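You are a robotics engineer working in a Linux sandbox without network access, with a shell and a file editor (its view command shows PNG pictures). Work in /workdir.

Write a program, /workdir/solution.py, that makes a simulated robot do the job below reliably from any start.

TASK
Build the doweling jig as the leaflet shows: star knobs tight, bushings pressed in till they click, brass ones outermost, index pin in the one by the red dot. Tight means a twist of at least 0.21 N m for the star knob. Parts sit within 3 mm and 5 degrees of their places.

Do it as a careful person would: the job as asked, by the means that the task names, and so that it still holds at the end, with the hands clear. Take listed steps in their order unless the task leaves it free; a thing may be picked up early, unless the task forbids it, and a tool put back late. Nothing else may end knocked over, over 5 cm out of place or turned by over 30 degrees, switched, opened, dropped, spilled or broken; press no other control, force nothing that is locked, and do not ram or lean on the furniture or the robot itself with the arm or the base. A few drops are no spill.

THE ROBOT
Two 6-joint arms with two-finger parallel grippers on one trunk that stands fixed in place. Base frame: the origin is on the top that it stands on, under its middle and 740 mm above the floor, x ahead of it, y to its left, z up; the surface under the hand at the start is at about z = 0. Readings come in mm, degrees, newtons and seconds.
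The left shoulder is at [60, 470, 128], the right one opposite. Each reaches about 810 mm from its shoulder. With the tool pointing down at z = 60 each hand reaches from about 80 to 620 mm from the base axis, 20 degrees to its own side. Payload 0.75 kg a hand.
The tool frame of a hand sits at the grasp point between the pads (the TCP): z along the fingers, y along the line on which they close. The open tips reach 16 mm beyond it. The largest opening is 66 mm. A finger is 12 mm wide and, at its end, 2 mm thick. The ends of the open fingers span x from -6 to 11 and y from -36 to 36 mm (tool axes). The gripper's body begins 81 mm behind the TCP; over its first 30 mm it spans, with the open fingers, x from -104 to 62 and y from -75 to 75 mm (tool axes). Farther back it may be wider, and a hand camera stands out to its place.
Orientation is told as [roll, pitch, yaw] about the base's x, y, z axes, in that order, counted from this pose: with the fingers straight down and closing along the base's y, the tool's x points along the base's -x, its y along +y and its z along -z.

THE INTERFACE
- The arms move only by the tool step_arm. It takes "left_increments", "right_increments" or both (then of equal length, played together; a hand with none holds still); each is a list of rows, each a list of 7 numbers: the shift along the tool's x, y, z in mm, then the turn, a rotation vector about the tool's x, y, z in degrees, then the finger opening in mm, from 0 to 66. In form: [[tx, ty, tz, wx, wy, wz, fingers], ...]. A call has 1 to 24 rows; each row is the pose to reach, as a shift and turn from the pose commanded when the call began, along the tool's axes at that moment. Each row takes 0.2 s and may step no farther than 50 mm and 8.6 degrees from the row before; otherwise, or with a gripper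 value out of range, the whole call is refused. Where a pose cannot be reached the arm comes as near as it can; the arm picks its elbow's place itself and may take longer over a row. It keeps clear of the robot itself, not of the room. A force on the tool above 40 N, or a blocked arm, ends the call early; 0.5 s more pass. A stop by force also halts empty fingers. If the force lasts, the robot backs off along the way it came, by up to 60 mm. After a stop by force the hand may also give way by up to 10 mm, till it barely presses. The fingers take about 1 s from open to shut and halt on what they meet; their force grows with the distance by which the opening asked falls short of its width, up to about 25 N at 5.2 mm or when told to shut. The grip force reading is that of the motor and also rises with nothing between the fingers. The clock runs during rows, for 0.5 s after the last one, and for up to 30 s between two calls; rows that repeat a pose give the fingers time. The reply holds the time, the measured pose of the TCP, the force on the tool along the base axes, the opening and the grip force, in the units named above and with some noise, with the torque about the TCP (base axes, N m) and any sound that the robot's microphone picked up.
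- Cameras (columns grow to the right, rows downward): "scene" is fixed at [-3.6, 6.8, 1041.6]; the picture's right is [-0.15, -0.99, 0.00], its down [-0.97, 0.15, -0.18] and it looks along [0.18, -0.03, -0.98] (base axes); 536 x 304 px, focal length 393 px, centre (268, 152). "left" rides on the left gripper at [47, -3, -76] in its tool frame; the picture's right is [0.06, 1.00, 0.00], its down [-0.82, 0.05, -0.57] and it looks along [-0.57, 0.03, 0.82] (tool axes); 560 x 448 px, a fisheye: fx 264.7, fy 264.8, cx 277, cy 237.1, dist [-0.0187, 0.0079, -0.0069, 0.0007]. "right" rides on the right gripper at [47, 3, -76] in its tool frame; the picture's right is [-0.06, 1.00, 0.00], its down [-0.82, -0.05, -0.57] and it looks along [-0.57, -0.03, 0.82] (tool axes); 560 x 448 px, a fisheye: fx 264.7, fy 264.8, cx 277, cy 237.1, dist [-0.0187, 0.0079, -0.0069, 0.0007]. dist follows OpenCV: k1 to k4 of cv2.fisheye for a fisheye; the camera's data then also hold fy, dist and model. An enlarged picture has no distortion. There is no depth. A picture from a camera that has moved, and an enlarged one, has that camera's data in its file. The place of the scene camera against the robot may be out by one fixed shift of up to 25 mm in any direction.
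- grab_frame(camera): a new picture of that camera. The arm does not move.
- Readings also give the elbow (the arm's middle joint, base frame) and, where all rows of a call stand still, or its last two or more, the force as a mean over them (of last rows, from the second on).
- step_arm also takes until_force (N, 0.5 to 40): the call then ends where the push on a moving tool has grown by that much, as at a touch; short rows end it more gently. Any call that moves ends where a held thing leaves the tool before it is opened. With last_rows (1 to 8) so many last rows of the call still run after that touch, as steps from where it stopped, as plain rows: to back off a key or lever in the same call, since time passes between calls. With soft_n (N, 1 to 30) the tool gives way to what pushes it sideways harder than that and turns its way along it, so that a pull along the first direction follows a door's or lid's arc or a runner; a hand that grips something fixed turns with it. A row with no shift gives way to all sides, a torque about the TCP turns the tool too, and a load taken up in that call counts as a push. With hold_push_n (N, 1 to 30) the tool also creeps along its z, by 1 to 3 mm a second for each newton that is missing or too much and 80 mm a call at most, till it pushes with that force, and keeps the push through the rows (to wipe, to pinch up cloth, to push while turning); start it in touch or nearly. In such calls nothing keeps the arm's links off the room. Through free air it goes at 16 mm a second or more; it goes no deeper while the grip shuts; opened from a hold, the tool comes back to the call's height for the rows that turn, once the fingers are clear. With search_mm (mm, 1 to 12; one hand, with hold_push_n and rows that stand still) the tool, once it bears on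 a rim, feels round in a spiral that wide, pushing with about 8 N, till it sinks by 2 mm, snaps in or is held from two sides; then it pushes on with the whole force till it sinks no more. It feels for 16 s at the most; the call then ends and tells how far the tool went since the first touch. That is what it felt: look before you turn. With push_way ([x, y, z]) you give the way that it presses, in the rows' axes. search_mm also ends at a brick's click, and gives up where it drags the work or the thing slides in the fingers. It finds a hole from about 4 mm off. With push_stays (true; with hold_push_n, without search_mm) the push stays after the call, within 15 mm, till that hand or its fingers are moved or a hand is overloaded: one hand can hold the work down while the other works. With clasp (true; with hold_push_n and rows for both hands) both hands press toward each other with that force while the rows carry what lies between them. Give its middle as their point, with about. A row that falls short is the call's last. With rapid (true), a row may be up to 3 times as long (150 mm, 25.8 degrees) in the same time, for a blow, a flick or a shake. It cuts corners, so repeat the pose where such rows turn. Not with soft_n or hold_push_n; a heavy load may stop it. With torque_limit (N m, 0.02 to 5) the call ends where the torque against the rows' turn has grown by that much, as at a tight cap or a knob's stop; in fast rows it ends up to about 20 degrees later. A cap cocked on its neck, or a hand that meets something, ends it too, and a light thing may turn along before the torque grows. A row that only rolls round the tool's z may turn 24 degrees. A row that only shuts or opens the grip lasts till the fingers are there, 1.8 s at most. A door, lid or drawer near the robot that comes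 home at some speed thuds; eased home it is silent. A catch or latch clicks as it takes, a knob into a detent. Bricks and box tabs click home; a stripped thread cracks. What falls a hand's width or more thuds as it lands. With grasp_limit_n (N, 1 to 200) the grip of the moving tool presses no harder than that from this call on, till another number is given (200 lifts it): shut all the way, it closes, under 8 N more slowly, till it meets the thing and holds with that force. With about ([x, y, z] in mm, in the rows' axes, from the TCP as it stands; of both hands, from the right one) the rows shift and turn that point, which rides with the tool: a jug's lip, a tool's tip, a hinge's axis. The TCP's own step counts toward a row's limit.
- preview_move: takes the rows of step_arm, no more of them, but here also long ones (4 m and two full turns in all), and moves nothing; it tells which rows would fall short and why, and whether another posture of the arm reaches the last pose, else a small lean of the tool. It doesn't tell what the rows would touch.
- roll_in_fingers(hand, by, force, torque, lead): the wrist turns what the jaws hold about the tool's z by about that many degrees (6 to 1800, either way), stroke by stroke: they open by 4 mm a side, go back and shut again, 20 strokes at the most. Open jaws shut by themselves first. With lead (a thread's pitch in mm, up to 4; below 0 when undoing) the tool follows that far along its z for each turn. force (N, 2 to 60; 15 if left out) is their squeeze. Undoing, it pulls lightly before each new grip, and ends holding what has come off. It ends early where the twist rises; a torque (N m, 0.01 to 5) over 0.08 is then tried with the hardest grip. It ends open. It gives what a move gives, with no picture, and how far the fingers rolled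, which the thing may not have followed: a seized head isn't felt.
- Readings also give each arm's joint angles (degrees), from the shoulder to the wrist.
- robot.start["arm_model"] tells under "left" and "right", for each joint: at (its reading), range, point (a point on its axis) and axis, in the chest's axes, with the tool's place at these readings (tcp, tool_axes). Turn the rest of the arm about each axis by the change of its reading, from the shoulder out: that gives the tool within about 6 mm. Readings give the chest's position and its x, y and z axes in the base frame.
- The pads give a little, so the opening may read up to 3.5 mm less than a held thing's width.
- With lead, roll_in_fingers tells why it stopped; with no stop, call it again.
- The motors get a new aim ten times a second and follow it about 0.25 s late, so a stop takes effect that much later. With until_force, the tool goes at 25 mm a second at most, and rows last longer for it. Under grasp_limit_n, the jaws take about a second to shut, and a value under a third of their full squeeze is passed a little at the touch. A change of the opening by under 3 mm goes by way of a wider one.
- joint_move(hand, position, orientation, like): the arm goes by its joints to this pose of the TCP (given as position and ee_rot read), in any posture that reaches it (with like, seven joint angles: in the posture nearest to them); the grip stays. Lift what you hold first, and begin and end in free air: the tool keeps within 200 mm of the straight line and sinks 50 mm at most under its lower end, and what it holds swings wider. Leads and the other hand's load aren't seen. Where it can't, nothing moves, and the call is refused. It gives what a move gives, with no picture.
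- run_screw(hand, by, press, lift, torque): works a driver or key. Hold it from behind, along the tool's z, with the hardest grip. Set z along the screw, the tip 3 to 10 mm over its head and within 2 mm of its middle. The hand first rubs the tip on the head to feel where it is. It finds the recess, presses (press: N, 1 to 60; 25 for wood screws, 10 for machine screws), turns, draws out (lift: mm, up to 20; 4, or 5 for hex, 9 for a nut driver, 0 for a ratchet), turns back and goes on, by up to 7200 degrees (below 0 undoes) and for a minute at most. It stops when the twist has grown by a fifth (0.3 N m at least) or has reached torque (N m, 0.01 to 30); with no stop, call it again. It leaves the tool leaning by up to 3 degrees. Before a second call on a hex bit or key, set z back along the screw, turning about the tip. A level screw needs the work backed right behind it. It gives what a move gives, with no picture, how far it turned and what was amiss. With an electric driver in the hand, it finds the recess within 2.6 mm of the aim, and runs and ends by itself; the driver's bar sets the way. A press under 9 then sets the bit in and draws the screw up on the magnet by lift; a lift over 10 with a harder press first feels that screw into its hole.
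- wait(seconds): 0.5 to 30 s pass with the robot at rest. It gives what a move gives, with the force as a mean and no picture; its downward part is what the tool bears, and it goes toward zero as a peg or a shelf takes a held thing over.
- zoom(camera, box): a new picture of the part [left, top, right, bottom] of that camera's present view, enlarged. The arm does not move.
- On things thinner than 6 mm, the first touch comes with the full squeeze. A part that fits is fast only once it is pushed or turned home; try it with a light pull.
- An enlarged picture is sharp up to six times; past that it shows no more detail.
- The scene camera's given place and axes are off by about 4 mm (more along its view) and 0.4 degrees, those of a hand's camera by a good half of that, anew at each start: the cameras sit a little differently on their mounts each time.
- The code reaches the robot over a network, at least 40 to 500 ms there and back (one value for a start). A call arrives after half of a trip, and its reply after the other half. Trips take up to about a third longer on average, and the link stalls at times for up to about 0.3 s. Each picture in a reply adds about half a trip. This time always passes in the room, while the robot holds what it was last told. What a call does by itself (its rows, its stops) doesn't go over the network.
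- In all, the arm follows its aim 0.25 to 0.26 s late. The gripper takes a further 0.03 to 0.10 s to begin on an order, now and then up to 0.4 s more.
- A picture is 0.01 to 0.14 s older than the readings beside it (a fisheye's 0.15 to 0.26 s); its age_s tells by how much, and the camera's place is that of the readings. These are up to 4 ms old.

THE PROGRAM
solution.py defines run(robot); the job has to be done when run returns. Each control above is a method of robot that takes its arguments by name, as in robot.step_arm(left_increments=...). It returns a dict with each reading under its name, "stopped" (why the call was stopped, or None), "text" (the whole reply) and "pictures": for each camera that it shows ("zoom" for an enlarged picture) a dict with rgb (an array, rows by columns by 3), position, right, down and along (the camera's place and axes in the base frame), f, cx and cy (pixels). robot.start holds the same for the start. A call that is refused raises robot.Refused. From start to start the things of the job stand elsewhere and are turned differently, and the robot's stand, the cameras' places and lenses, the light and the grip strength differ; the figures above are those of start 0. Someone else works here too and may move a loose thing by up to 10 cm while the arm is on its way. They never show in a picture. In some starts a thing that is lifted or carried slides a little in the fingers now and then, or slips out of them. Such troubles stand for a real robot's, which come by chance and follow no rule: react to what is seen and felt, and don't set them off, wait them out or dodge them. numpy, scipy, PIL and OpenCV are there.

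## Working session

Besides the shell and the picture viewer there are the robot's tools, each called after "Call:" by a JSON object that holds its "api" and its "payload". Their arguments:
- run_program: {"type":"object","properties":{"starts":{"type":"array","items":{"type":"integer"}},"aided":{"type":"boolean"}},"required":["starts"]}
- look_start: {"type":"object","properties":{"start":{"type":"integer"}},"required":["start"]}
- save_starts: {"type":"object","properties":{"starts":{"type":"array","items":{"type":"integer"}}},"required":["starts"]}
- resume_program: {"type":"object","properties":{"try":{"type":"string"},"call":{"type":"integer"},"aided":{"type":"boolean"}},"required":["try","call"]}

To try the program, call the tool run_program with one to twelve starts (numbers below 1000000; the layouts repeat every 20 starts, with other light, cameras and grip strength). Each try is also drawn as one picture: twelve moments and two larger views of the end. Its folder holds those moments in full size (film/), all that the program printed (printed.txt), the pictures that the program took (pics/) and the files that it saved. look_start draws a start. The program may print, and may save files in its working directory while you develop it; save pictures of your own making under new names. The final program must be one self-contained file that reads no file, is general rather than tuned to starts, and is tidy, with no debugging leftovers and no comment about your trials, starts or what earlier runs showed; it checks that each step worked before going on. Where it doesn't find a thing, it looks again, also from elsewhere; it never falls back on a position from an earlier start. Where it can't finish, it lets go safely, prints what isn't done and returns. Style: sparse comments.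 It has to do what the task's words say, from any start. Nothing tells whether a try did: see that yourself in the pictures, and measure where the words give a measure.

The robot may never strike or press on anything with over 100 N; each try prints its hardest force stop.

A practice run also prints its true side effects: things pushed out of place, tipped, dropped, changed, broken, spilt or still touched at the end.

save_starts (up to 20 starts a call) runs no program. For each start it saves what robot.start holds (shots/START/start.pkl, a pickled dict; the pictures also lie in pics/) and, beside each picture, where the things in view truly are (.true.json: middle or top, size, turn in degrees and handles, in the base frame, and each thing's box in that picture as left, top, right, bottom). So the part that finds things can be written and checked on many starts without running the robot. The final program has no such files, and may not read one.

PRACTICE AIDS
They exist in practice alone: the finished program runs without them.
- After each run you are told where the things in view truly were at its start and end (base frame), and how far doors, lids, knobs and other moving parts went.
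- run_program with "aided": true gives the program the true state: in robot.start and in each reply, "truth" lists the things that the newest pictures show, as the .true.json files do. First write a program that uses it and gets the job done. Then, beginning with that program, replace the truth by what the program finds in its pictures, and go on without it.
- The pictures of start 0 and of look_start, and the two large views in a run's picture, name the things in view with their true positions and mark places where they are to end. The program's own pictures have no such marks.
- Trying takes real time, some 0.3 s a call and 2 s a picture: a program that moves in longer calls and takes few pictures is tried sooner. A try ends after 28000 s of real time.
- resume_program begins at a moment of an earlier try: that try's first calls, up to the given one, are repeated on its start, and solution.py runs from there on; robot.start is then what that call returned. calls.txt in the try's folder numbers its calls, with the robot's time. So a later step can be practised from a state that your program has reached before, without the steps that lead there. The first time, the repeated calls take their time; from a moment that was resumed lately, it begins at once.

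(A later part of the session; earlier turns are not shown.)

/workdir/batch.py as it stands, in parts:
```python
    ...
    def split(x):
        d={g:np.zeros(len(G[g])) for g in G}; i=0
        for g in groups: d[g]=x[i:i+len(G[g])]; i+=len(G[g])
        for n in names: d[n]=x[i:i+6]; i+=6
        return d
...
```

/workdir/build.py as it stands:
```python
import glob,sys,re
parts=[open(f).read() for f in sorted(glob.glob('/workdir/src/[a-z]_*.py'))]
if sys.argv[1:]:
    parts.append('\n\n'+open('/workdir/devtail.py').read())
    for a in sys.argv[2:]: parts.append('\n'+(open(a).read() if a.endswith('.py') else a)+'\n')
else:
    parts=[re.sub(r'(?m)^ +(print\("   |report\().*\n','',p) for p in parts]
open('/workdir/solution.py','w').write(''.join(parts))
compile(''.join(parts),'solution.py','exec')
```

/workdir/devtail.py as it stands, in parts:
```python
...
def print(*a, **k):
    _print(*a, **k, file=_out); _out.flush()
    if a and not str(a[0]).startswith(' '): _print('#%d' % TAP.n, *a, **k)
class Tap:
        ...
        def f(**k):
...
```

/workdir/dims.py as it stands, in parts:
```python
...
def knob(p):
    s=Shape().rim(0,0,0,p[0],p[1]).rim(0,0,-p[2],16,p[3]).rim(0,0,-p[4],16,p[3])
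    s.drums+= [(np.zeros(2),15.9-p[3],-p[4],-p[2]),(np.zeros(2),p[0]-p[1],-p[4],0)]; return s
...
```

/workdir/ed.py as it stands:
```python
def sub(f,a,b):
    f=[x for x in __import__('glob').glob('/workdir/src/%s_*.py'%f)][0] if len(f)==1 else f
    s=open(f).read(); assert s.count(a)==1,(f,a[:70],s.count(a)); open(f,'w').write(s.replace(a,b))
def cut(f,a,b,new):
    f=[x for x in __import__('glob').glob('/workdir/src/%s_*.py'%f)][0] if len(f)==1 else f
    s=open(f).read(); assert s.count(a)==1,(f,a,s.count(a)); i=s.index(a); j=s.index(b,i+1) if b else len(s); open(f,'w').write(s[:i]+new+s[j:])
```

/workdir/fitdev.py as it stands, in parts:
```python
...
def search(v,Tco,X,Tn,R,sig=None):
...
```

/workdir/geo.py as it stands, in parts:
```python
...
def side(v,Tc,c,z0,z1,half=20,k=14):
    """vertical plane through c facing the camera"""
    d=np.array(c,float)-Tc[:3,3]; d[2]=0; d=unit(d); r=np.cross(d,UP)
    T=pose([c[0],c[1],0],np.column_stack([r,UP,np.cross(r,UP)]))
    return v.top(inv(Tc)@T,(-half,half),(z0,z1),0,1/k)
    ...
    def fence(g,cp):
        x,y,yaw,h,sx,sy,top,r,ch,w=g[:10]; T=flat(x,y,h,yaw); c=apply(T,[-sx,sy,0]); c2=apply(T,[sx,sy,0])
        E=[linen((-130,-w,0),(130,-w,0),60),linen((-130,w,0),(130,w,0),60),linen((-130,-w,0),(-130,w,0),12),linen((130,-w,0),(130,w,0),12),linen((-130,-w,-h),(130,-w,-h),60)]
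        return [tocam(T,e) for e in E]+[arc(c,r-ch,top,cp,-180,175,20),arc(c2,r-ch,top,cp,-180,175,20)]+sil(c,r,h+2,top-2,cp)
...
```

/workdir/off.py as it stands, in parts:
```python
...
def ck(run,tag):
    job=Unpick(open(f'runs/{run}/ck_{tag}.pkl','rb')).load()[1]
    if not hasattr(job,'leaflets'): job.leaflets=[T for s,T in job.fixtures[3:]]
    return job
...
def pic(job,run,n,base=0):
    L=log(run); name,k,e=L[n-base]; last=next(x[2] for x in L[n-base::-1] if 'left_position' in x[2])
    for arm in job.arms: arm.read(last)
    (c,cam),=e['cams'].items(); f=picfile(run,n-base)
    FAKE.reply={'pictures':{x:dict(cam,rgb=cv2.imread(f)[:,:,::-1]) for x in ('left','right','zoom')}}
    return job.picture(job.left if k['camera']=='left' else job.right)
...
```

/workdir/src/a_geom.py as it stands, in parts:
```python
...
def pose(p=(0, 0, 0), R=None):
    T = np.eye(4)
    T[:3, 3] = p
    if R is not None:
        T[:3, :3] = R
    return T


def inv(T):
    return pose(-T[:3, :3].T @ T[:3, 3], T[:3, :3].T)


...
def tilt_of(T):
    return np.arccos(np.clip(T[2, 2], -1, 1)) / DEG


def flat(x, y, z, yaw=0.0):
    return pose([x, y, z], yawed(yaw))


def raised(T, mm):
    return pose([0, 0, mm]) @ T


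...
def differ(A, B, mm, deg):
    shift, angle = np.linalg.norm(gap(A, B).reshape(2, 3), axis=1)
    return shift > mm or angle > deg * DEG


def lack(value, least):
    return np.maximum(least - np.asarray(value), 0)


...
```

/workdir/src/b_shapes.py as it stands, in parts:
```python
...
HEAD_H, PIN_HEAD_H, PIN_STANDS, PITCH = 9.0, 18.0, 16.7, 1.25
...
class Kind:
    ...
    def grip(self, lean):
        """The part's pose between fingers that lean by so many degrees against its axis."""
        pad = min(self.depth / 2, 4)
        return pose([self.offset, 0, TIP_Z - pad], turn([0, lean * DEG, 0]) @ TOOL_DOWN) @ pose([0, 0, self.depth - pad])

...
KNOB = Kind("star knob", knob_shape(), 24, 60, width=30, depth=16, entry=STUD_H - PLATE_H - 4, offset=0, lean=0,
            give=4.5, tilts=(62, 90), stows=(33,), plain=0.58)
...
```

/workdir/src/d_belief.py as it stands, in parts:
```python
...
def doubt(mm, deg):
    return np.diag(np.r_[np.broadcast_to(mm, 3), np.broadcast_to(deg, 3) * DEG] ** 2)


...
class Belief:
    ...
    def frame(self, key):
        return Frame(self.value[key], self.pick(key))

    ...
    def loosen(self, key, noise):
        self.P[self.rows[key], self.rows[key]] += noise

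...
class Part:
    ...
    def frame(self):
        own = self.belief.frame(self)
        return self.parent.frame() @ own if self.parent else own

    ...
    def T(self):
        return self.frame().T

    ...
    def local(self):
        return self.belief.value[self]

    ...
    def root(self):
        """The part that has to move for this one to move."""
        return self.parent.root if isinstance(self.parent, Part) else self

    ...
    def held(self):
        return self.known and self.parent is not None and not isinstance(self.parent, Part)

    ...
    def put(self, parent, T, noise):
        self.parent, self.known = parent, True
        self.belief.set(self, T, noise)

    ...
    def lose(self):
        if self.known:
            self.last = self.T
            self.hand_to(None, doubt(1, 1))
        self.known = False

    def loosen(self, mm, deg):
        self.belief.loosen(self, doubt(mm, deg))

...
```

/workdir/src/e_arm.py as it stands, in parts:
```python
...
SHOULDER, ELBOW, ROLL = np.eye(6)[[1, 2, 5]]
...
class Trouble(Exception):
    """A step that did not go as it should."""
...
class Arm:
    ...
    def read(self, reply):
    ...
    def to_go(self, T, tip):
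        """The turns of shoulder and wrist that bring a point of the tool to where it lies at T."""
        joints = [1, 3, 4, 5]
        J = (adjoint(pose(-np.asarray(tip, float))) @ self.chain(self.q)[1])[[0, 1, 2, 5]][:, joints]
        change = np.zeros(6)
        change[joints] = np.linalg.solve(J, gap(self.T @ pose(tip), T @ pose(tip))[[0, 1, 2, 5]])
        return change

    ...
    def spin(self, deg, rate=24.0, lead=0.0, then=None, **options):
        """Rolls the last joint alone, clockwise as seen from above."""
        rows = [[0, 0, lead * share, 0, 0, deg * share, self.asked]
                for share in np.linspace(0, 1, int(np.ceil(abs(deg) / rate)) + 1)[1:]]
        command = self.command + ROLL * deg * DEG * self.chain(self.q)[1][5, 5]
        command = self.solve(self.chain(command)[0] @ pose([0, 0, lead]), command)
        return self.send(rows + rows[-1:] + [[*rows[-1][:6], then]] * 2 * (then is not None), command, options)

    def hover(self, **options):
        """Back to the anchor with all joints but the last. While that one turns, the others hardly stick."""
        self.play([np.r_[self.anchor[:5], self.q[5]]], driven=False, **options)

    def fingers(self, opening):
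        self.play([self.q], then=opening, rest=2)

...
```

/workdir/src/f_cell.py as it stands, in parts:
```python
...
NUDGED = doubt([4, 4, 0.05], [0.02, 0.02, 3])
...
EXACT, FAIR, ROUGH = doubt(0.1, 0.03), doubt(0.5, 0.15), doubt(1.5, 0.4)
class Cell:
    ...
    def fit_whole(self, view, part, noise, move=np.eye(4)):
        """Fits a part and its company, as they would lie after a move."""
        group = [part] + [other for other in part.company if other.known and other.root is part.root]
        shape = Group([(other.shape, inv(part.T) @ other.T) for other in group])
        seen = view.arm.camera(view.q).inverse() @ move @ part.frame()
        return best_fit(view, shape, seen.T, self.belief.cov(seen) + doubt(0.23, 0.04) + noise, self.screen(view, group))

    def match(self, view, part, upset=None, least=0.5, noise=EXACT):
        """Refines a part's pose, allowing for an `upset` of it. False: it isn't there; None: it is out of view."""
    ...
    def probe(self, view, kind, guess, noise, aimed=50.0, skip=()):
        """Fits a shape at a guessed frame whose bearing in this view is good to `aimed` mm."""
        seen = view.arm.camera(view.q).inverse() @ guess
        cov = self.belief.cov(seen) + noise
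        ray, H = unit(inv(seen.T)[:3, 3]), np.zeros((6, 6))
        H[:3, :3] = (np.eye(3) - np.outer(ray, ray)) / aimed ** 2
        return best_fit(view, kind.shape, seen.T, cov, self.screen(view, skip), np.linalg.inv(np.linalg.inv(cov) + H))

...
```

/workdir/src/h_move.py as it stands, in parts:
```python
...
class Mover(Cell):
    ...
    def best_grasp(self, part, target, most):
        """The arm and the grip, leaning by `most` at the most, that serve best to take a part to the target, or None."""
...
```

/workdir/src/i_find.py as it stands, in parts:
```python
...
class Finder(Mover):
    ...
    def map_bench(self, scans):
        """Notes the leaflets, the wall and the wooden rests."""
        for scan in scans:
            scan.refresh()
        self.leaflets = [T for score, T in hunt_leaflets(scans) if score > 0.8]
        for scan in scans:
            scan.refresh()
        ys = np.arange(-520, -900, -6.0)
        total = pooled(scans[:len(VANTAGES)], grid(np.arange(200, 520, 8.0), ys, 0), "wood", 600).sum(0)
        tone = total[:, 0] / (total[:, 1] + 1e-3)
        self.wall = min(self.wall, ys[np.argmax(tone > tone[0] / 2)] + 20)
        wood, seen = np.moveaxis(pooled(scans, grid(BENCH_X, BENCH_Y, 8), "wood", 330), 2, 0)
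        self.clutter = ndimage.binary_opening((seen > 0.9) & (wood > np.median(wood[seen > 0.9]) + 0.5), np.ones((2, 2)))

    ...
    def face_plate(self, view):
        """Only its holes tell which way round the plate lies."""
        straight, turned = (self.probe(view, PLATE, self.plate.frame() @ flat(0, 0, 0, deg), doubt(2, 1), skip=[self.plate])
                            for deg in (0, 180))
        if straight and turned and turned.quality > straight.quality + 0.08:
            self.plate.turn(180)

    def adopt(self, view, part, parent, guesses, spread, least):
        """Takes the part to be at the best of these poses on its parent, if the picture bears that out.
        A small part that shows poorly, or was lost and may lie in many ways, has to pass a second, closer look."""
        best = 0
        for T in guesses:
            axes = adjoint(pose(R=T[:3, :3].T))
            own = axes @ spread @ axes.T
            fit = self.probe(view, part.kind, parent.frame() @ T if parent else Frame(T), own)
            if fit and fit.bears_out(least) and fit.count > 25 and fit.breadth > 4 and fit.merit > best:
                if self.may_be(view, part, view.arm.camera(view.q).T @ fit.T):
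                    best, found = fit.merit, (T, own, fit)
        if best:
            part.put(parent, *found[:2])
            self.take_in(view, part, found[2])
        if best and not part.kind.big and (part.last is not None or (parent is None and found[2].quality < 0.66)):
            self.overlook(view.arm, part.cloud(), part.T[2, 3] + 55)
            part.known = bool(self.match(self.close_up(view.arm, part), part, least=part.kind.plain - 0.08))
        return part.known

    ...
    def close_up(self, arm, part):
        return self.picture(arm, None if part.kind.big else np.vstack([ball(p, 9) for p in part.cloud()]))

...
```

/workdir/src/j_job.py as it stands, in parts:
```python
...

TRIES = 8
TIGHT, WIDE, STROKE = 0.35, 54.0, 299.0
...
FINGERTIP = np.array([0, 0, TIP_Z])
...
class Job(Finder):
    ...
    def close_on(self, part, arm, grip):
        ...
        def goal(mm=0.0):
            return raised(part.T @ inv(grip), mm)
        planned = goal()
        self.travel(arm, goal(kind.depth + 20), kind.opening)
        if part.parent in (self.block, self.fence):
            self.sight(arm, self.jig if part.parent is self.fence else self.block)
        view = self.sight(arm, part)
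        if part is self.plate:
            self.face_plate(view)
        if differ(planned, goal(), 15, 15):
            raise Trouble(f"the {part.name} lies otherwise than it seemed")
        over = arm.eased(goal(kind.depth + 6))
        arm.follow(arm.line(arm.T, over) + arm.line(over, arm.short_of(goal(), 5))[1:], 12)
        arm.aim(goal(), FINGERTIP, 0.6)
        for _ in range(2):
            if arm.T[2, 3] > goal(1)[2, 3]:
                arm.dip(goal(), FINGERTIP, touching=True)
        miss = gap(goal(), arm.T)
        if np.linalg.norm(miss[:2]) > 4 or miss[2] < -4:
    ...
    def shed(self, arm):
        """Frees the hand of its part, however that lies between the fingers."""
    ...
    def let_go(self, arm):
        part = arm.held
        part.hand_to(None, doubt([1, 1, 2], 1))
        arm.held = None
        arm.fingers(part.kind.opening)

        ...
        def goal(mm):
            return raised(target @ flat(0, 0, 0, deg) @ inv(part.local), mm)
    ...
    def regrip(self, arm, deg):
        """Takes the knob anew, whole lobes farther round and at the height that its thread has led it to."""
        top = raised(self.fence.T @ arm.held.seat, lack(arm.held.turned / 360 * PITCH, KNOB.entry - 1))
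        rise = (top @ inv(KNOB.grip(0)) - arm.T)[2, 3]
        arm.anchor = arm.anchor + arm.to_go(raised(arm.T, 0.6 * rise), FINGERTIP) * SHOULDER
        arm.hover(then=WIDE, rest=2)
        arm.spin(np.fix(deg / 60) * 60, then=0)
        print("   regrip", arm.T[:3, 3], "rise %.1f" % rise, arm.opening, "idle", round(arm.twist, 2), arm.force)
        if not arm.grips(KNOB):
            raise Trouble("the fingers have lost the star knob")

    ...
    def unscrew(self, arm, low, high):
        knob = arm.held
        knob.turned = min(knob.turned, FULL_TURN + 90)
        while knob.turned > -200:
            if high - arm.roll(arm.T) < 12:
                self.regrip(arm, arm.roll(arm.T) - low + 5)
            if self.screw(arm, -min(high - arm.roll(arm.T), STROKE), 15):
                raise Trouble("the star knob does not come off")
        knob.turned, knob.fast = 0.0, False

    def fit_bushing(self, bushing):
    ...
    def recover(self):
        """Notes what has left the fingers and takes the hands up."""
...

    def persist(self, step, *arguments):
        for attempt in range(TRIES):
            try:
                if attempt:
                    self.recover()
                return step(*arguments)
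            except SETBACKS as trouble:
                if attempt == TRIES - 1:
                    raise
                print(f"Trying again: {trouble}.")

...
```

```bash
cd /workdir; cat > wl.py <<'E'
exec(open('off.py').read())
import re
from multiprocessing import Pool
def one(d):
    t=open(d+'/detail.txt').read(); m=re.search(r'== step 3 \w+ call (\d+)',t); w=re.search(r'wall (-[\d.]+)',t)
    if not m or not w or float(w.group(1))<-630: return ''
    job=ck(d[5:],m.group(1)); w=job.wall; out=f'{d} {w}\n'
    for dw in (0,10,16):
        job.wall=w+dw; s=''
        for p in job.knobs+job.steel+job.brass+[job.pin]:
            if not p.known: s+=' ?'; continue
            g=job.best_grasp(p,job.fence.T@p.seat,p.kind.lean)
            s+=' %s'%('%s%02d'%(g[0].side[0],round(180-tilt_of(g[1]))) if g else '---')
        out+=f'   {dw:2d} {s}\n'
    return out
with Pool(4) as P: print(''.join(P.map(one,sorted(glob.glob('runs/03[89]_*')+glob.glob('runs/04[02]_*')))))
E
nproc; time python wl.py
```

```text
2
runs/038_start207 -566.0
    0  r00 r00 r00 r00 r00 r00 r00 r00 r20
   10  r00 r00 r00 r00 r00 r00 r00 r00 r20
   16  r00 r00 r00 r00 r00 r00 r00 r00 r20
runs/038_start209 -566.0
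    0  r00 r00 r00 r00 r00 r00 r00 r00 r00
   10  r00 r00 r00 r00 r00 r00 r00 r00 r00
   16  r00 r00 r00 r00 r00 r00 r00 r00 r00
runs/038_start210 -620.0
    0  r00 r00 r00 r00 r00 r00 r00 r00 r00
   10  r00 r00 r00 r00 r00 r00 r00 r00 r00
   16  r00 r00 r00 r00 r00 r00 r00 r00 r00
runs/038_start211 -566.0
    0  r00 r00 r00 r00 r00 r00 r00 r00 r00
   10  r00 r00 r00 r00 r00 r00 r00 r00 r00
   16  r00 r00 r00 r00 r00 r00 r00 r00 r00
runs/038_start212 -572.0
    0  r00 r00 r00 r00 r00 r00 r00 r00 r00
   10  r00 r00 r00 r00 r00 r00 r00 r00 r00
   16  r00 --- r00 r00 r00 r00 r00 r00 r00
runs/039_start214 -566.0
    0  r00 r00 r00 r00 r00 r00 r00 r00 r00
   10  r00 r00 r00 r00 r00 r00 r00 r00 r00
   16  r00 r00 r00 r00 r00 r00 r00 r00 r00
runs/039_start215 -566.0
    0  --- r00 r00 r00 r00 r00 r00 r00 r00
   10  --- r00 r00 r00 r00 r00 r00 r00 r00
   16  --- r00 r00 r00 r00 r00 r00 r00 r00
runs/039_start216 -566.0
    0  r00 r00 r00 r00 r00 r00 r00 r00 r00
   10  r00 r00 r00 r00 r00 r00 r00 r00 r00
   16  r00 r00 r00 r00 r00 r00 r00 r00 r00
runs/039_start217 -620.0
    0  r00 r00 r00 r00 r00 r00 r00 r00 r00
   10  r00 r00 r00 r00 r00 r00 r00 r00 r00
   16  r00 r00 r00 r00 r00 r00 r00 r00 r00
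runs/039_start218 -572.0
    0  r00 --- r00 r00 r10 r00 r00 r00 r00
   10  r00 --- r00 r00 r10 r00 r00 r00 r00
   16  r00 --- r00 r00 r10 r00 r00 r00 r00
runs/039_start219 -566.0
    0  r00 r00 r00 r00 r00 r00 r00 r00 r00
   10  r00 r00 r00 r00 r00 r00 r00 r00 r00
   16  r00 r00 r00 r00 r00 r00 r00 r00 r00
runs/039_start222 -572.0
    0  r00 r00 r00 r00 r00 r00 r00 r00 r00
   10  r00 r00 r00 r00 r00 r00 r00 r00 r00
   16  r00 r00 r00 r00 r00 r00 r00 r00 r00
runs/039_start224 -566.0
    0  r00 r00 r00 r00 r00 r00 r00 r00 r00
   10  r00 r00 r00 r00 r00 r00 r00 r00 r00
   16  r00 r00 r00 r00 r00 r00 r00 r00 r00
runs/040_start220 -614.0
    0  r00 r00 r00 r00 r00 r00 r00 r00 r00
   10  r00 r00 r00 r00 r00 r00 r00 r00 r00
   16  r00 r00 r00 r00 r00 r00 r00 r00 r00
runs/040_start221 -566.0
    0  r00 r00 r00 r00 r00 r00 r00 r00 r00
   10  r00 r00 r00 r00 r00 r00 r00 r00 r00
   16  r00 r00 r00 r00 r00 r00 r00 r00 r00
runs/040_start225 -572.0
    0  r00 r00 r00 r00 r00 r00 r00 r00 r00
   10  r00 r00 r00 r00 r10 r00 r00 r00 r00
   16  r00 r00 r00 r00 r10 r00 r00 r00 r00
runs/040_start227 -566.0
    0  r00 r00 r00 r00 r00 r00 r00 r00 r20
   10  r00 r00 r00 r00 r00 r00 r00 r00 r20
   16  r00 r00 r00 r00 r00 r00 r00 r00 r20
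runs/040_start229 -566.0
    0  r00 l00 r00 r00 r00 r00 r00 r00 r00
   10  r00 l00 r00 r00 r00 r00 r00 r00 r00
   16  r00 l00 r00 r00 r00 r00 r00 r00 r00
runs/040_start230 -614.0
    0  r00 r00 r00 r00 r00 r00 r00 r00 r00
   10  r00 r00 r00 r00 r00 r00 r00 r00 r00
   16  r00 r00 r00 r00 r00 r00 r00 r00 r00
runs/040_start231 -566.0
    0  r00 r00 r00 r00 r00 r00 r00 r00 r00
   10  r00 r00 r00 r00 r00 r00 r00 r00 r00
   16  r00 r00 r00 r00 r00 r00 r00 r00 r00
runs/040_start232 -572.0
    0  r00 r00 r00 r00 r00 r00 r00 r00 r00
   10  r00 r00 r00 r00 r00 r00 r00 r00 r00
   16  r00 r00 r00 r00 r00 r00 r00 r00 r00
runs/042_start234 -566.0
    0  r00 r00 r00 r00 r00 r00 r00 r00 r00
   10  r00 r00 r00 r00 r00 r00 r00 r00 r00
   16  r00 r00 r00 r00 r00 r00 r00 r00 r00
runs/042_start237 -620.0
    0  l00 r00 r00 r00 r00 r00 r00 r00 r00
   10  l00 r00 r00 r00 r00 r00 r00 r00 r00
   16  l00 r00 r00 r00 r00 r00 r00 r00 r00
runs/042_start242 -572.0
    0  r00 r00 r00 r00 r00 r00 r00 r00 r00
   10  r00 r00 r00 r00 r00 r00 r00 r00 r00
   16  r00 r00 r00 r00 r00 r00 r00 r00 r00
runs/042_start244 -572.0
    0  r00 r00 r00 r00 r00 r00 r00 r00 r00
   10  r00 r00 r00 r00 r00 r00 r00 r00 r00
   16  r00 r00 r00 r00 r00 r00 r00 r00 r00

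real	2m22.236s
user	4m4.273s
sys	0m0.555s
```

```bash
cd /workdir; python - <<'E'
import glob,re,numpy as np
F,P=[],[]
for d in sorted(glob.glob('runs/03[3-9]_*')+glob.glob('runs/04[02]*')):
    try: t=open(d+'/detail.txt').read()
    except Exception: continue
    for step,name,L in ((1,'fence',F),(2,'plate',P)):
        m=re.search(r'== step %d .*?(?=== step|$)'%step,t,re.S)
        if not m: continue
        seq=[]
        for l in m.group(0).split('\n'):
            g=re.match(r'  #(\d+) match %s (ok |BAD) (.*)'%name,l)
            if g:
                if 'grip' in l: break
                qs=re.findall(r'q([\d.]+) n(\d+) s(\d+)',g[3]); seq.append((g[1],g[2].strip(),max(float(q[0]) for q in qs),qs[-1][1]))
        L.append((d[5:],seq))
for L in (F,P):
    q=np.array([s[-1][2] for d,s in L if s]); print(np.sort(q)); 
    print([(d,s) for d,s in L if any(x[2]<0.8 for x in s)])
E
sed -n '/== step 2/,/== step 3/p' runs/042_start242/detail.txt | cut -c1-160
```

```text
[0.72 0.81 0.81 0.81 0.81 0.82 0.84 0.84 0.85 0.85 0.85 0.85 0.86 0.86
 0.86 0.86 0.87 0.87 0.87 0.87 0.87 0.88 0.88 0.89 0.89 0.89 0.89 0.89
 0.89 0.89 0.89 0.89 0.9  0.9  0.91 0.91 0.91 0.92 0.92 0.92 0.92 0.92
 0.93 0.93 0.94 0.94 0.97 0.97]
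[('034_start204', [('138', 'ok', 0.75, '177'), ('147', 'ok', 0.77, '182'), ('152', 'ok', 0.72, '183'), ('157', 'ok', 0.67, '181'), ('162', 'ok', 0.72, '181')])]
[0.63 0.73 0.8  0.84 0.9  0.92 0.93 0.93 0.94 0.94 0.95 0.96 0.96 0.96
 0.96 0.97 0.97 0.98 0.98 0.98 0.99 0.99 0.99 0.99 0.99 0.99 0.99 0.99
 0.99 0.99 0.99 0.99 0.99 0.99 1.   1.   1.   1.   1.   1.   1.   1.
 1.   1.   1.   1.   1.   1.   1.  ]
[('033_start194', [('116', 'ok', 0.73, '234')]), ('034_start200', [('61', 'ok', 0.63, '250')]), ('034_start202', [('60', 'BAD', 0.22, '231'), ('68', 'ok', 0.94, '231')]), ('038_start212', [('66', 'ok', 0.77, '258'), ('68', 'ok', 0.94, '238')]), ('038_start213', [('58', 'ok', 0.65, '269'), ('60', 'ok', 1.0, '252')]), ('040_start223', [('65', 'ok', 0.59, '164'), ('67', 'ok', 1.0, '135'), ('69', 'ok', 1.0, '253')]), ('040_start229', [('56', 'ok', 0.98, '181'), ('58', 'BAD', 0.35, '225'), ('66', 'ok', 0.98, '235'), ('68', 'ok', 0.99, '231')]), ('040_start230', [('66', 'ok', 0.55, '139'), ('68', 'ok', 1.0, '175'), ('70', 'ok', 1.0, '232')]), ('040_start233', [('59', 'ok', 0.6, '268'), ('61', 'ok', 0.99, '252')])]
 == step 2 fit_plate call 59 t 143
  #61 match plate ok  q0.89 n269 s1 b73 [-0.   0.3 -0.3]
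  #61 trial plate q0.92 n269 s1 b74
  #61 trial plate q0.57 n265 s1 b30
   dot 0.35 0.08
  #63 match plate ok  q0.97 n238 s3 b67 [0.6 0.5 0.3]
  #63 trial plate q0.98 n238 s1 b68
  #63 trial plate q0.65 n255 s1 b40
  #68 match plate ok  q0.94 n262 s2 b75 [-0.7  0.7  0.3] grip [ 3.2 -0.1  1.8] tilt 1.1
   stud view [120. 110. -40.] shown 1.00 cost 50
  #70 match fence ok  q0.85 n135 s7 b36 / q0.85 n135 s3 b36 [ 0.7 -0.9 -0. ]
   stud view [60. 80. -0.] shown 0.83 cost 55
  #72 match fence ok  q0.85 n153 s2 b39 / q0.85 n153 s1 b40 [ 0.   0.1 -0.1]
  #74 match plate ok  q0.96 n262 s0 b77 [ 0.1 -0.1 -0. ] grip [ 3.2 -0.1  1.9] tilt 1.3
  #76 match plate ok  q0.99 n262 s0 b81 [ 0. -0. -0.] grip [ 3.2 -0.1  1.9] tilt 1.3
  #76 aimed [ 0.2 -0.9  6.2] [ 0.3 -0.2  0.1] F [ 1.1 -2.   2.6] w 57.4
  #77 dipped [-0.2  0.9 -3.7] [-0.6  0.6 -0. ] F [-3.   6.1  0.5] w 57.4
  #78 down [-0.1 -0.1  0. ] [-0.1  0.2 -0. ] F [ 2.7 -6.8  9.8] w 57.4
  #81 match plate ok  q1.00 n227 s6 b64 [0.2 0.5 0.8]
 == step 3 fit_washer call 81 t 184
```

```bash
cd /workdir; cat > al.py <<'E'
exec(open('off.py').read())
import re,copy
from multiprocessing import Pool
def one(d):
    t=open(d+'/detail.txt').read(); out=''
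    for step,name in ((1,'fence'),(2,'plate')):
        m=re.search(r'== step %d \w+ call (\d+).*?(?=== step|$)'%step,t,re.S)
        if not m or 'Trying' in m.group(0).split('grip')[0]: continue
        ns=re.findall(r'#(\d+) match %s ok'%name,m.group(0).split('grip')[0])[:-1]
        if not ns: continue
        n=int(ns[-1]); s=''
        for mm in (0,12,20,32,-32,48,64,-64,96):
            job=ck(d[5:],m.group(1)); part=getattr(job,name); v=pic(job,d[5:],n)
            job.match(v,part,NUDGED)
            if name=='plate': job.face_plate(v)
            T=part.T; part.put(None,T@flat(mm,0,0),doubt(1,0.5))
            ok=job.match(v,part,NUDGED); f=job.fit_whole(v,part,EXACT)
            s+=' %d:%s%.2f(%3.0f)'%(mm,'+' if ok else '-',f.quality,(inv(T)@part.T)[0,3])
        out+=f'{d[-3:]} {name}{s}\n'
    return out
with Pool(2) as P: print(''.join(P.map(one,sorted(glob.glob('runs/040_*'))[:8])))
E
time python al.py
```

```text
220 fence 0:+0.84( -0) 12:+0.90( 11) 20:+0.89(  8) 32:+0.60( 24) -32:+0.67(-32) 48:-0.45( 48) 64:-0.44( 64) -64:+0.53(-64) 96:-0.45( 96)
220 plate 0:+1.00(  0) 12:+1.00( 11) 20:+1.00(  7) 32:+0.75( 32) -32:+0.67(-32) 48:+0.75( 38) 64:+0.70( 64) -64:+0.55(-64) 96:+0.69( 96)
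221 fence 0:+0.92(  0) 12:+0.90( 11) 20:+0.90(  9) 32:+0.58( 32) -32:+0.67(-32) 48:+0.49( 48) 64:+0.54( 64) -64:+0.55(-64) 96:-0.50( 96)
221 plate 0:+1.00(  0) 12:+1.00( 11) 20:+1.00(  8) 32:+0.77( 32) -32:+0.70(-32) 48:+0.77( 39) 64:+0.74( 64) -64:+0.60(-64) 96:+0.68( 96)
223 fence 0:+0.84(  0) 12:+0.84( 11) 20:+0.84(  9) 32:+0.54( 31) -32:+0.61(-33) 48:-0.48( 48) 64:-0.37( 64) -64:+0.51(-58) 96:-0.34( 96)
223 plate 0:+1.00(  0) 12:+1.00( 11) 20:+1.00( 11) 32:+0.73( 32) -32:+0.68(-32) 48:+0.73( 41) 64:+0.77( 64) -64:+0.56(-64) 96:+0.74( 96)
225 fence 0:+0.86( -0) 12:+0.86(  4) 20:+0.86(  8) 32:+0.62( 32) -32:+0.62(-32) 48:+0.55( 48) 64:+0.55( 64) -64:+0.60(-64) 96:-0.44( 96)
225 plate 0:+1.00( -0) 12:+1.00( 11) 20:+0.67( 28) 32:+0.67( 32) -32:+0.76(-32) 48:+0.67( 38) 64:+0.55( 64) -64:+0.75(-64) 96:-0.49( 96)
226 fence 0:+0.86(  0) 12:+0.86( 11) 20:+0.86(  9) 32:+0.74( 31) -32:+0.68(-32) 48:+0.66( 38) 64:+0.54( 63) -64:+0.57(-64) 96:-0.47( 96)
226 plate 0:+0.99( -0) 12:+0.99( 11) 20:+0.99( 11) 32:+0.67( 32) -32:+0.79(-32) 48:+0.67( 40) 64:+0.54( 64) -64:+0.73(-64) 96:-0.44( 96)
227 fence 0:+0.92(  0) 12:+0.90( 11) 20:+0.92(  7) 32:+0.57( 32) -32:+0.70(-32) 48:+0.51( 48) 64:-0.49( 64) -64:+0.67(-64) 96:-0.46( 96)
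227 plate 0:+0.97(  0) 12:+0.97( 11) 20:+0.97(  7) 32:+0.78( 32) -32:+0.69(-32) 48:+0.78( 38) 64:+0.76( 64) -64:+0.59(-64) 96:+0.74( 96)
228 fence 0:+0.91(  0) 12:+0.90( 11) 20:+0.90( 10) 32:+0.54( 32) -32:+0.70(-32) 48:-0.48( 48) 64:-0.44( 64) -64:+0.54(-64) 96:-0.37( 96)
228 plate 0:+0.98(  0) 12:+0.98( 11) 20:+0.98( 10) 32:+0.82( 32) -32:+0.67(-32) 48:+0.82( 40) 64:+0.77( 64) -64:+0.56(-64) 96:+0.75( 96)
229 fence 0:+0.88(  0) 12:+0.87( 11) 20:+0.87(  9) 32:+0.66( 32) -32:+0.66(-32) 48:+0.68( 48) 64:+0.66( 55) -64:+0.55(-64) 96:+0.59( 96)

real	1m32.199s
user	2m25.509s
sys	0m1.994s
```

```bash
cd /workdir; sed -n '/^class Fit/,$p' src/c_view.py | head -120
```

```text
class Fit:
    """A shape pulled onto the picture's edges, held back by what was known of its pose."""

    def __init__(self, view, shape, T, prior, cov, hidden, reach, expected):
        self.T, self.count = T, 0
        self.quality = self.breadth = self.surprise = self.merit = 0.0
        hold = np.zeros((7, 7))
        hold[:6, :6] = np.linalg.inv(cov + 1e-12 * np.eye(6))
        hold[6, 6] = 1 / 0.25 ** 2
        for reach in [r for r in reach * 0.65 ** np.arange(8) if r > 2] + [2.0, 2.0]:
            outline = Outline(view, shape, self.T, hidden)
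            if len(outline.uv) < 12:
                return
            offset, contrast, polarity = view.nearest_edges(outline.uv, outline.normal, reach)
            # The seventh unknown is how far glare moves all edges toward their dark side.
            J = np.c_[outline.J, polarity]
            trust = np.clip((contrast - 0.05) / 0.3, 0, 1) * min(1, 60 / len(J)) / 0.4 ** 2
            back, d = np.r_[gap(self.T, prior), 0], np.zeros(7)
            for k in range(8):
                weight = trust / (1 + ((offset - J @ d) / max(0.6 * reach * 0.75 ** k, 0.7)) ** 2) ** 2
                H, b = J.T @ (weight[:, None] * J), J.T @ (weight * offset)
                d = np.linalg.solve(H + hold, b + hold @ back)
            self.T = self.T @ nudge(d[:6])
        b, glare = b - H[:, :6] @ d[:6], H[6, 6] + hold[6, 6]
        self.H = H[:6, :6] - np.outer(H[:6, 6], H[6, :6]) / glare
        self.b = b[:6] - H[:6, 6] * b[6] / glare
        self.X, self.count = outline.X, len(J)
        self.met = (abs(offset - J @ d) < 0.9) * np.clip((contrast - 0.05) / 0.15, 0, 1)
        self.quality = self.met @ outline.share
        self.breadth = np.linalg.eigvalsh(outline.normal.T * self.met @ outline.normal)[0]
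        back = gap(self.T, prior)
        self.surprise = back @ hold[:6, :6] @ back
        self.merit = self.quality * min(1, self.count / expected) ** 0.5 - 0.003 * self.surprise

    def bears_out(self, least):
        return self.quality >= least and self.surprise < 30


def best_fit(view, shape, T, cov, hidden, spread=None):
    outline = Outline(view, shape, T, hidden)
    if len(outline.uv) < 12:
        return None
    poses, reach = likely_poses(view, outline, T, cov if spread is None else spread, 5)
    fits = [Fit(view, shape, start, T, cov, hidden, reach, len(outline.uv)) for start in poses]
    return max(fits, key=lambda fit: fit.merit)
```

```bash
cd /workdir; cat > al.py <<'E'
exec(open('off.py').read())
import re,copy,time
from multiprocessing import Pool
def one(d):
    t=open(d+'/detail.txt').read(); out=''
    for step,name in ((1,'fence'),(2,'plate')):
        m=re.search(r'== step %d \w+ call (\d+).*?(?=== step|$)'%step,t,re.S)
        if not m or 'Trying' in m.group(0).split('grip')[0]: continue
        ns=re.findall(r'#(\d+) match %s ok'%name,m.group(0).split('grip')[0])[:-1]
        if not ns: continue
        n=int(ns[-1]); s=''
        for mm in (0,32,-32,48,-64,80):
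            job=ck(d[5:],m.group(1)); part=getattr(job,name); v=pic(job,d[5:],n)
            job.match(v,part,NUDGED)
            if name=='plate': job.face_plate(v)
            T=part.T; part.put(None,part.frame()@flat(mm,0,0),doubt(.3,0.1))
            ok=job.match(v,part,NUDGED); t0=time.time()
            q=[job.probe(v,part.kind,part.frame()@pose([x,0,0]),doubt([9,2,1],1),skip=[part]) for x in range(-96,97,32)]
            q=[f.quality if f else 0 for f in q]
            s+=' %d:%s%.2f/%.2f'%(mm,'+' if ok else '-',q[3],max(q[:3]+q[4:]))
        out+=f'{d[-3:]} {name}{s} {time.time()-t0:.1f}s\n'
    return out
with Pool(2) as P: print(''.join(P.map(one,sorted(glob.glob('runs/040_*'))[:6])))
E
time python al.py
```

```text
220 fence 0:+0.84/0.87 32:-0.87/0.84 -32:+0.72/0.87 48:-0.62/0.87 -64:+0.53/0.87 80:-0.43/0.87 1.9s
220 plate 0:+1.00/0.76 32:+0.82/1.00 -32:+0.67/1.00 48:-0.75/1.00 -64:+0.55/1.00 80:+0.70/1.00 1.9s
221 fence 0:+0.92/0.90 32:+0.90/0.92 -32:+0.64/0.92 48:-0.58/0.92 -64:+0.59/0.92 80:-0.52/0.92 1.9s
221 plate 0:+1.00/0.77 32:+0.77/1.00 -32:+0.70/1.00 48:+0.77/1.00 -64:+0.61/1.00 80:+0.74/1.00 1.6s
223 fence 0:+0.85/0.84 32:-0.84/0.85 -32:+0.59/0.86 48:-0.47/0.85 -64:-0.52/0.85 80:-0.37/0.85 1.6s
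223 plate 0:+1.00/0.76 32:+0.74/1.00 -32:+0.69/1.00 48:+0.73/1.00 -64:+0.57/1.00 80:+0.76/1.00 2.1s
225 fence 0:+0.88/0.86 32:+0.86/0.87 -32:+0.70/0.86 48:+0.64/0.87 -64:+0.70/0.86 80:-0.49/0.86 1.6s
225 plate 0:+1.00/0.76 32:+0.67/1.00 -32:+0.76/1.00 48:-0.67/1.00 -64:+0.75/1.00 80:-0.55/1.00 1.6s
226 fence 0:+0.88/0.86 32:+0.86/0.88 -32:+0.72/0.86 48:+0.77/0.88 -64:+0.59/0.86 80:+0.51/0.88 1.7s
226 plate 0:+0.99/0.78 32:+0.67/0.99 -32:+0.78/0.99 48:-0.67/0.99 -64:+0.73/0.99 80:-0.54/0.99 1.6s
227 fence 0:+0.92/0.92 32:+0.92/0.92 -32:+0.80/0.92 48:+0.57/0.92 -64:+0.67/0.92 80:-0.45/0.92 1.7s
227 plate 0:+0.99/0.80 32:+0.80/0.99 -32:+0.69/0.99 48:+0.80/0.99 -64:+0.59/0.99 80:+0.75/0.99 1.3s

real	1m46.703s
user	2m55.181s
sys	0m1.478s
```

```bash
cd /workdir; cp -r src src_042; cat > e18.py <<'E'
from ed import *
sub('i','tone[0] / 2)] + 20)','tone[0] / 2)] + 32)')
sub('i','''    def adopt(self''','''    def pushed_along(self, view, part):
        """A long part that was pushed lengthwise still fits much of its old outline, but fits better elsewhere."""
        here = self.fit_whole(view, part, EXACT)
        fits = (self.probe(view, part.kind, part.frame() @ pose([mm, 0, 0]), doubt([9, 2, 1], 1), skip=[part])
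                for mm in (-96, -64, -32, 32, 64, 96))
        return any(here and fit and fit.quality > here.quality + 0.09 and differ(here.T, fit.T, 12, 90) for fit in fits)

    def adopt(self''')
sub('j','''        if differ(planned, goal(), 15, 15):
''','''        if kind.big and self.pushed_along(view, part):
            part.lose()
            raise Trouble(f"the {part.name} is not where it was")
        if differ(planned, goal(), 15, 15):
''')
cut('j','''        top = raised(self.fence.T @ arm.held.seat''','''        arm.spin(np.fix''','''        knob = arm.held
        top = raised(self.fence.T @ knob.seat, lack(knob.turned / 360 * PITCH, KNOB.entry - 1))
        rise = (top @ inv(KNOB.grip(0)) - arm.T)[2, 3]
        arm.anchor = arm.anchor + arm.to_go(raised(arm.T, 0.6 * rise), FINGERTIP) * SHOULDER
        arm.hover(then=WIDE, rest=2)
        knob.loosen([1.5, 1.5, 2], [1, 1, 5])
        if not self.match(self.close_up(arm, knob), knob, NUDGED) or np.linalg.norm(knob.local[:2, 3]) > 5:
            raise Trouble("the jig has shifted under the hand")
''')
sub('j','''    def persist(self, step, *arguments):
        for attempt in range(TRIES):
            try:
                if attempt:
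                    self.recover()
''','''    def start_afresh(self):
        """Gives up what is believed of fence and plate, so that they are looked for anew."""
        for arm in self.arms:
            if arm.held and arm.held.kind.big:
                self.shed(arm)
        for part in (self.fence, self.plate):
            part.root.lose()

    def persist(self, step, *arguments):
        for attempt in range(TRIES):
            try:
                if attempt:
                    self.recover()
                if attempt in (4, 7):
                    self.start_afresh()
''')
sub('j','TRIES = 8','TRIES = 10')
E
python e18.py; python build.py dev; python lint.py
```

```text
unused global os
unused global sys
unused def __getattr__
unused def persistent_load
unused def __matmul__
unused def dispatch_table
unused def persistent_id
no attr self fixtures 2305
no attr view fits 2248
2322 lines, longest 254
```

```bash
cd /workdir; python - <<'E'
from ed import *
sub('j','''        arm.held = None
        arm.fingers(part.kind.opening)''','''        arm.held = None
        arm.fingers(max(arm.asked, part.kind.opening))''')
E
python build.py dev RESUME="'/workdir/runs/042_start237/ck_145.pkl'" UNTIL=7
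```

```text
(no output)
```

Call:
{"api": "resume_program", "payload": {"try": "042_start237", "call": 145, "aided": true}}

```text
start 237: the program ran to its end; ended at 662 s after 129 calls; force stops 0; side effects: none; picture: runs/043_start237/film.png
truly, at the start (base frame, mm): beech jig fence middle [292.0, -57.0, 26.0], turned 95.0 degrees; drilled jig plate middle [189.0, 336.0, 14.0], turned -10.0 degrees; index pin middle [380.0, -347.0, 24.0], turned -96.0 degrees; thick washer middle [190.0, 255.0, 24.0], turned -90.0 degrees; thick washer middle [190.0, 205.0, 24.0], turned -90.0 degrees; brass drill bushing middle [268.0, -250.0, 35.0], turned -83.0 degrees; steel drill bushing middle [217.0, -256.0, 35.0], turned -83.0 degrees; steel drill bushing middle [234.0, -405.0, 35.0], turned -83.0 degrees; steel drill bushing middle [274.0, -299.0, 35.0], turned -83.0 degrees; steel drill bushing middle [228.0, -355.0, 35.0], turned -83.0 degrees; brass drill bushing middle [222.0, -305.0, 35.0], turned -83.0 degrees; star knob middle [190.0, -63.0, 12.0], turned -126.0 degrees; star knob middle [86.0, -274.0, 12.0], turned 118.0 degrees; bushing block middle [251.0, -327.0, 18.0], turned -83.0 degrees; small primed panel middle [340.0, 700.0, 78.0], turned -90.0 degrees; small primed panel middle [270.0, 700.0, 78.0], turned -90.0 degrees
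truly, at the end (base frame, mm): beech jig fence middle [245.0, 34.0, 26.0], turned 162.0 degrees; drilled jig plate middle [242.0, 23.0, 36.0], turned -18.0 degrees; index pin middle [380.0, -347.0, 24.0], turned -96.0 degrees; thick washer middle [142.0, 68.0, 44.0], turned -101.0 degrees; thick washer middle [348.0, 1.0, 44.0], turned -84.0 degrees; brass drill bushing middle [268.0, -250.0, 35.0], turned -83.0 degrees; steel drill bushing middle [217.0, -256.0, 35.0], turned -83.0 degrees; steel drill bushing middle [234.0, -405.0, 35.0], turned -83.0 degrees; steel drill bushing middle [274.0, -299.0, 35.0], turned -83.0 degrees; steel drill bushing middle [228.0, -355.0, 35.0], turned -83.0 degrees; brass drill bushing middle [222.0, -305.0, 35.0], turned -83.0 degrees; star knob middle [348.0, 1.0, 58.0], turned 95.0 degrees; star knob middle [142.0, 67.0, 58.0], turned -8.0 degrees; bushing block middle [251.0, -327.0, 18.0], turned -83.0 degrees; small primed panel middle [340.0, 700.0, 78.0], turned -90.0 degrees; small primed panel middle [270.0, 700.0, 78.0], turned -90.0 degrees
#273 Stopped: dev stop. Not done: steel bushing, steel bushing, steel bushing, steel bushing, brass bushing, brass bushing, index pin.
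#274 sim 662 s real 483 s cpu 17 s
```

```bash
cd /workdir; grep -v "step " runs/043_start237/detail.txt | cut -c1-190 | head -100
```

```text
  #147 match star knob ok  q0.67 n262 s12 b73 / q0.63 n262 s13 b64 [ 0.1  0.  -0.1]
  #152 match star knob ok  q0.92 n246 s0 b76 [-0.1  0.  -0.1] grip [0.  0.2 0.9] tilt 1.5
  #155 match plate ok  q0.93 n248 s2 b87 [-0.5 -0.8 -0. ]
  #157 match star knob ok  q0.88 n203 s0 b60 / q0.88 n203 s0 b60 [-0. -0.  0.] grip [-0.   0.2  0.9] tilt 1.4
  #157 match plate ok  q0.76 n145 s3 b19 [ 0.2 -0.5  0.2]
  #158 aimed [ 1.1 -1.1  8.6] [ 0.6  1.3 -0.1] F [  7.2 -12.5   1.5] w 28.6
  #159 dipped [-0.2  0.5 -1.6] [-0.   0.2 -0.1] F [-8.  13.4  1.9] w 28.6
  #160 match star knob ok  q0.88 n239 s0 b70 / q0.88 n239 s0 b71 [-0. -0.  0.] grip [-0.1  0.2  0.8] tilt 1.5
   pull 6.9 rose 0.92 stayed 0.65
   pull 6.9 rose 0.80 stayed 0.54
   stroke 315 [343.    2.5  73.9] twist 0.02 [-8.7 14.3  0.8]
  #169 match star knob ok  q0.74 n284 s3 b91 / q0.74 n284 s2 b92 [0.6 0.2 0.8] grip [ 0.2 -0.4  0. ] tilt 2.6
   regrip [343.2   2.9  75.7] rise 0.5 29.4 idle 0.01 [ 5.5 -8.8 -0.1]
   stroke 614 [342.5   3.5  75.6] twist 0.03 [ 1.8 -3.4  0. ]
  #173 match star knob ok  q0.75 n271 s3 b86 / q0.75 n271 s2 b86 [-1.1  0.8 -2.6] grip [-1.  -0.3  2.7] tilt 2.7
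   regrip [342.2   4.1  75.8] rise -2.2 29.4 idle 0.02 [-0.1  0.3  0.9]
   stroke 913 [342.6   2.5  75.3] twist 0.06 [ 1.3 -2.8 -0.2]
  #177 match star knob ok  q0.75 n275 s1 b87 / q0.75 n275 s0 b87 [ 0.  -0.7 -1.1] grip [-0.6  0.4  3.7] tilt 2.9
   regrip [341.9   3.1  75.3] rise -2.9 29.4 idle 0.04 [-6.6 10.1  0.8]
   stroke 1211 [341.9   3.2  74.9] twist 0.07 [-11.3  19.1   0.1]
  #181 match star knob ok  q0.77 n270 s1 b86 / q0.78 n270 s1 b86 [ 0.1  0.5 -1.7] grip [-0.7 -0.1  5.5] tilt 2.8
   regrip [342.1   2.8  76.7] rise -3.5 29.4 idle 0.02 [-11.2  19.4   0.6]
   stroke 1510 [342.3   3.7  74.6] twist 0.04 [ 2.2 -3.   2.6]
  #185 match star knob ok  q0.78 n275 s0 b88 / q0.78 n275 s0 b88 [-0.1 -0.1  0.8] grip [-0.7  0.   4.7] tilt 2.8
   regrip [342.4   3.4  74.3] rise -4.3 29.4 idle 0.0 [-11.5  19.5   0.2]
   stroke 1638 [342.7   2.1  73.2] twist 0.05 [  9.3 -16.9   8.3]
  #189 step_arm STOP: stopped in row 12 (left hand): the torque grew by the amount asked; the commanded pose is now the measured one
   stroke 1691 [342.6   2.6  72.5] twist 0.09 [ 10.  -17.5   5.8]
   tight after 1714
  #205 match plate ok  q0.91 n350 s2 b72 [ 0.1  2.3 -0. ]
  #208 match star knob ok  q0.79 n246 s3 b81 / q0.79 n246 s3 b80 [-0.1  0.1 -0.2]
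  #213 match star knob ok  q0.86 n237 s0 b69 / q0.86 n237 s0 b69 [0.2 0.2 0.3] grip [-0.2  0.1 -0.2] tilt 0.2
  #216 match plate ok  q0.89 n310 s3 b57 [ 1.1  0.8 -0. ]
  #218 match star knob ok  q0.88 n233 s1 b71 / q0.88 n234 s0 b71 [0.  0.  0.1] grip [-0.2  0.  -0.3] tilt 0.4
  #218 match plate ok  q0.76 n177 s4 b32 [-0.3  0.2  0.5]
  #224 aimed [0.1 2.4 5.2] [-0.3  0.9 -0.2] F [ 1.1 10.1  1.3] w 28.6
  #225 dipped [ 0.1  1.4 -0.9] [-0.6  0.4 -0.2] F [-1.5 -5.   8.2] w 28.6
  #226 match star knob ok  q0.90 n246 s5 b73 [ 0.  -0.1 -0. ] grip [-0.3  0.1 -0.3] tilt 0.5
   pull 6.7 rose 0.90 stayed 0.58
   pull 6.7 rose 0.93 stayed 0.56
   stroke 316 [137.3  69.6  72.4] twist 0.06 [ -2.2 -17.6   1.7]
  #236 match star knob ok  q0.71 n270 s13 b75 / q0.71 n270 s13 b75 [-0.1 -0.1  1.6] grip [-0.4 -0.1 -1.9] tilt 3.1
   regrip [136.9  68.5  71.4] rise 2.3 29.4 idle 0.0 [-0.3  0.9  0.3]
   stroke 615 [137.4  68.8  71.5] twist 0.04 [1.  1.1 0.2]
  #240 match star knob ok  q0.70 n265 s0 b69 / q0.70 n265 s0 b69 [-0.  -0.1 -0.2] grip [-0.5 -0.2 -1.7] tilt 3.2
   regrip [137.3  68.4  72.8] rise 2.1 29.4 idle 0.01 [1.6 9.2 1. ]
   stroke 913 [137.6  68.9  72.6] twist 0.02 [ 0.  -3.8 -0.4]
  #244 match star knob ok  q0.77 n264 s0 b73 / q0.77 n264 s0 b73 [ 0.  -0.3 -0.9] grip [-0.7 -0.2 -0.8] tilt 2.8
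   regrip [138.4  69.9  73.9] rise -0.1 29.4 idle 0.03 [ 0.6 10.5 -0.1]
   stroke 1212 [137.1  69.8  73.7] twist 0.02 [ 0.  -2.2 -0.3]
  #248 match star knob ok  q0.77 n258 s2 b72 / q0.77 n258 s2 b72 [ 0.3  0.1 -2.5] grip [-0.7  0.2  1.7] tilt 2.8
   regrip [137.5  68.8  75.1] rise -2.2 29.4 idle 0.01 [0.8 3.8 0.9]
   stroke 1511 [137.9  68.7  74.3] twist 0.03 [ -0.8 -10.3   0.2]
  #252 match star knob ok  q0.76 n260 s1 b69 / q0.76 n260 s1 b69 [-0.7 -0.2 -1.9] grip [-0.6 -0.5  3.6] tilt 2.7
   regrip [137.5  69.2  74.8] rise -3.8 29.4 idle 0.02 [ 2.4 10.8  5.6]
   stroke 1638 [137.6  68.8  74.5] twist 0.04 [ 1.9 12.   5.5]
  #256 step_arm STOP: stopped in row 12 (right hand): the torque grew by the amount asked; the commanded pose is now the measured one
   stroke 1690 [137.3  69.2  72.2] twist 0.06 [-0.4  3.6  1.1]
   tight after 1716
  #273 match plate ok  q0.87 n114 s3 b45 / q0.87 n114 s0 b45 [-0.4 -2.6  0. ]
Stopped: dev stop. Not done: steel bushing, steel bushing, steel bushing, steel bushing, brass bushing, brass bushing, index pin.
sim 662 s real 483 s cpu 17 s
```

```bash
cd /workdir; python build.py dev
```

```text
(no output)
```

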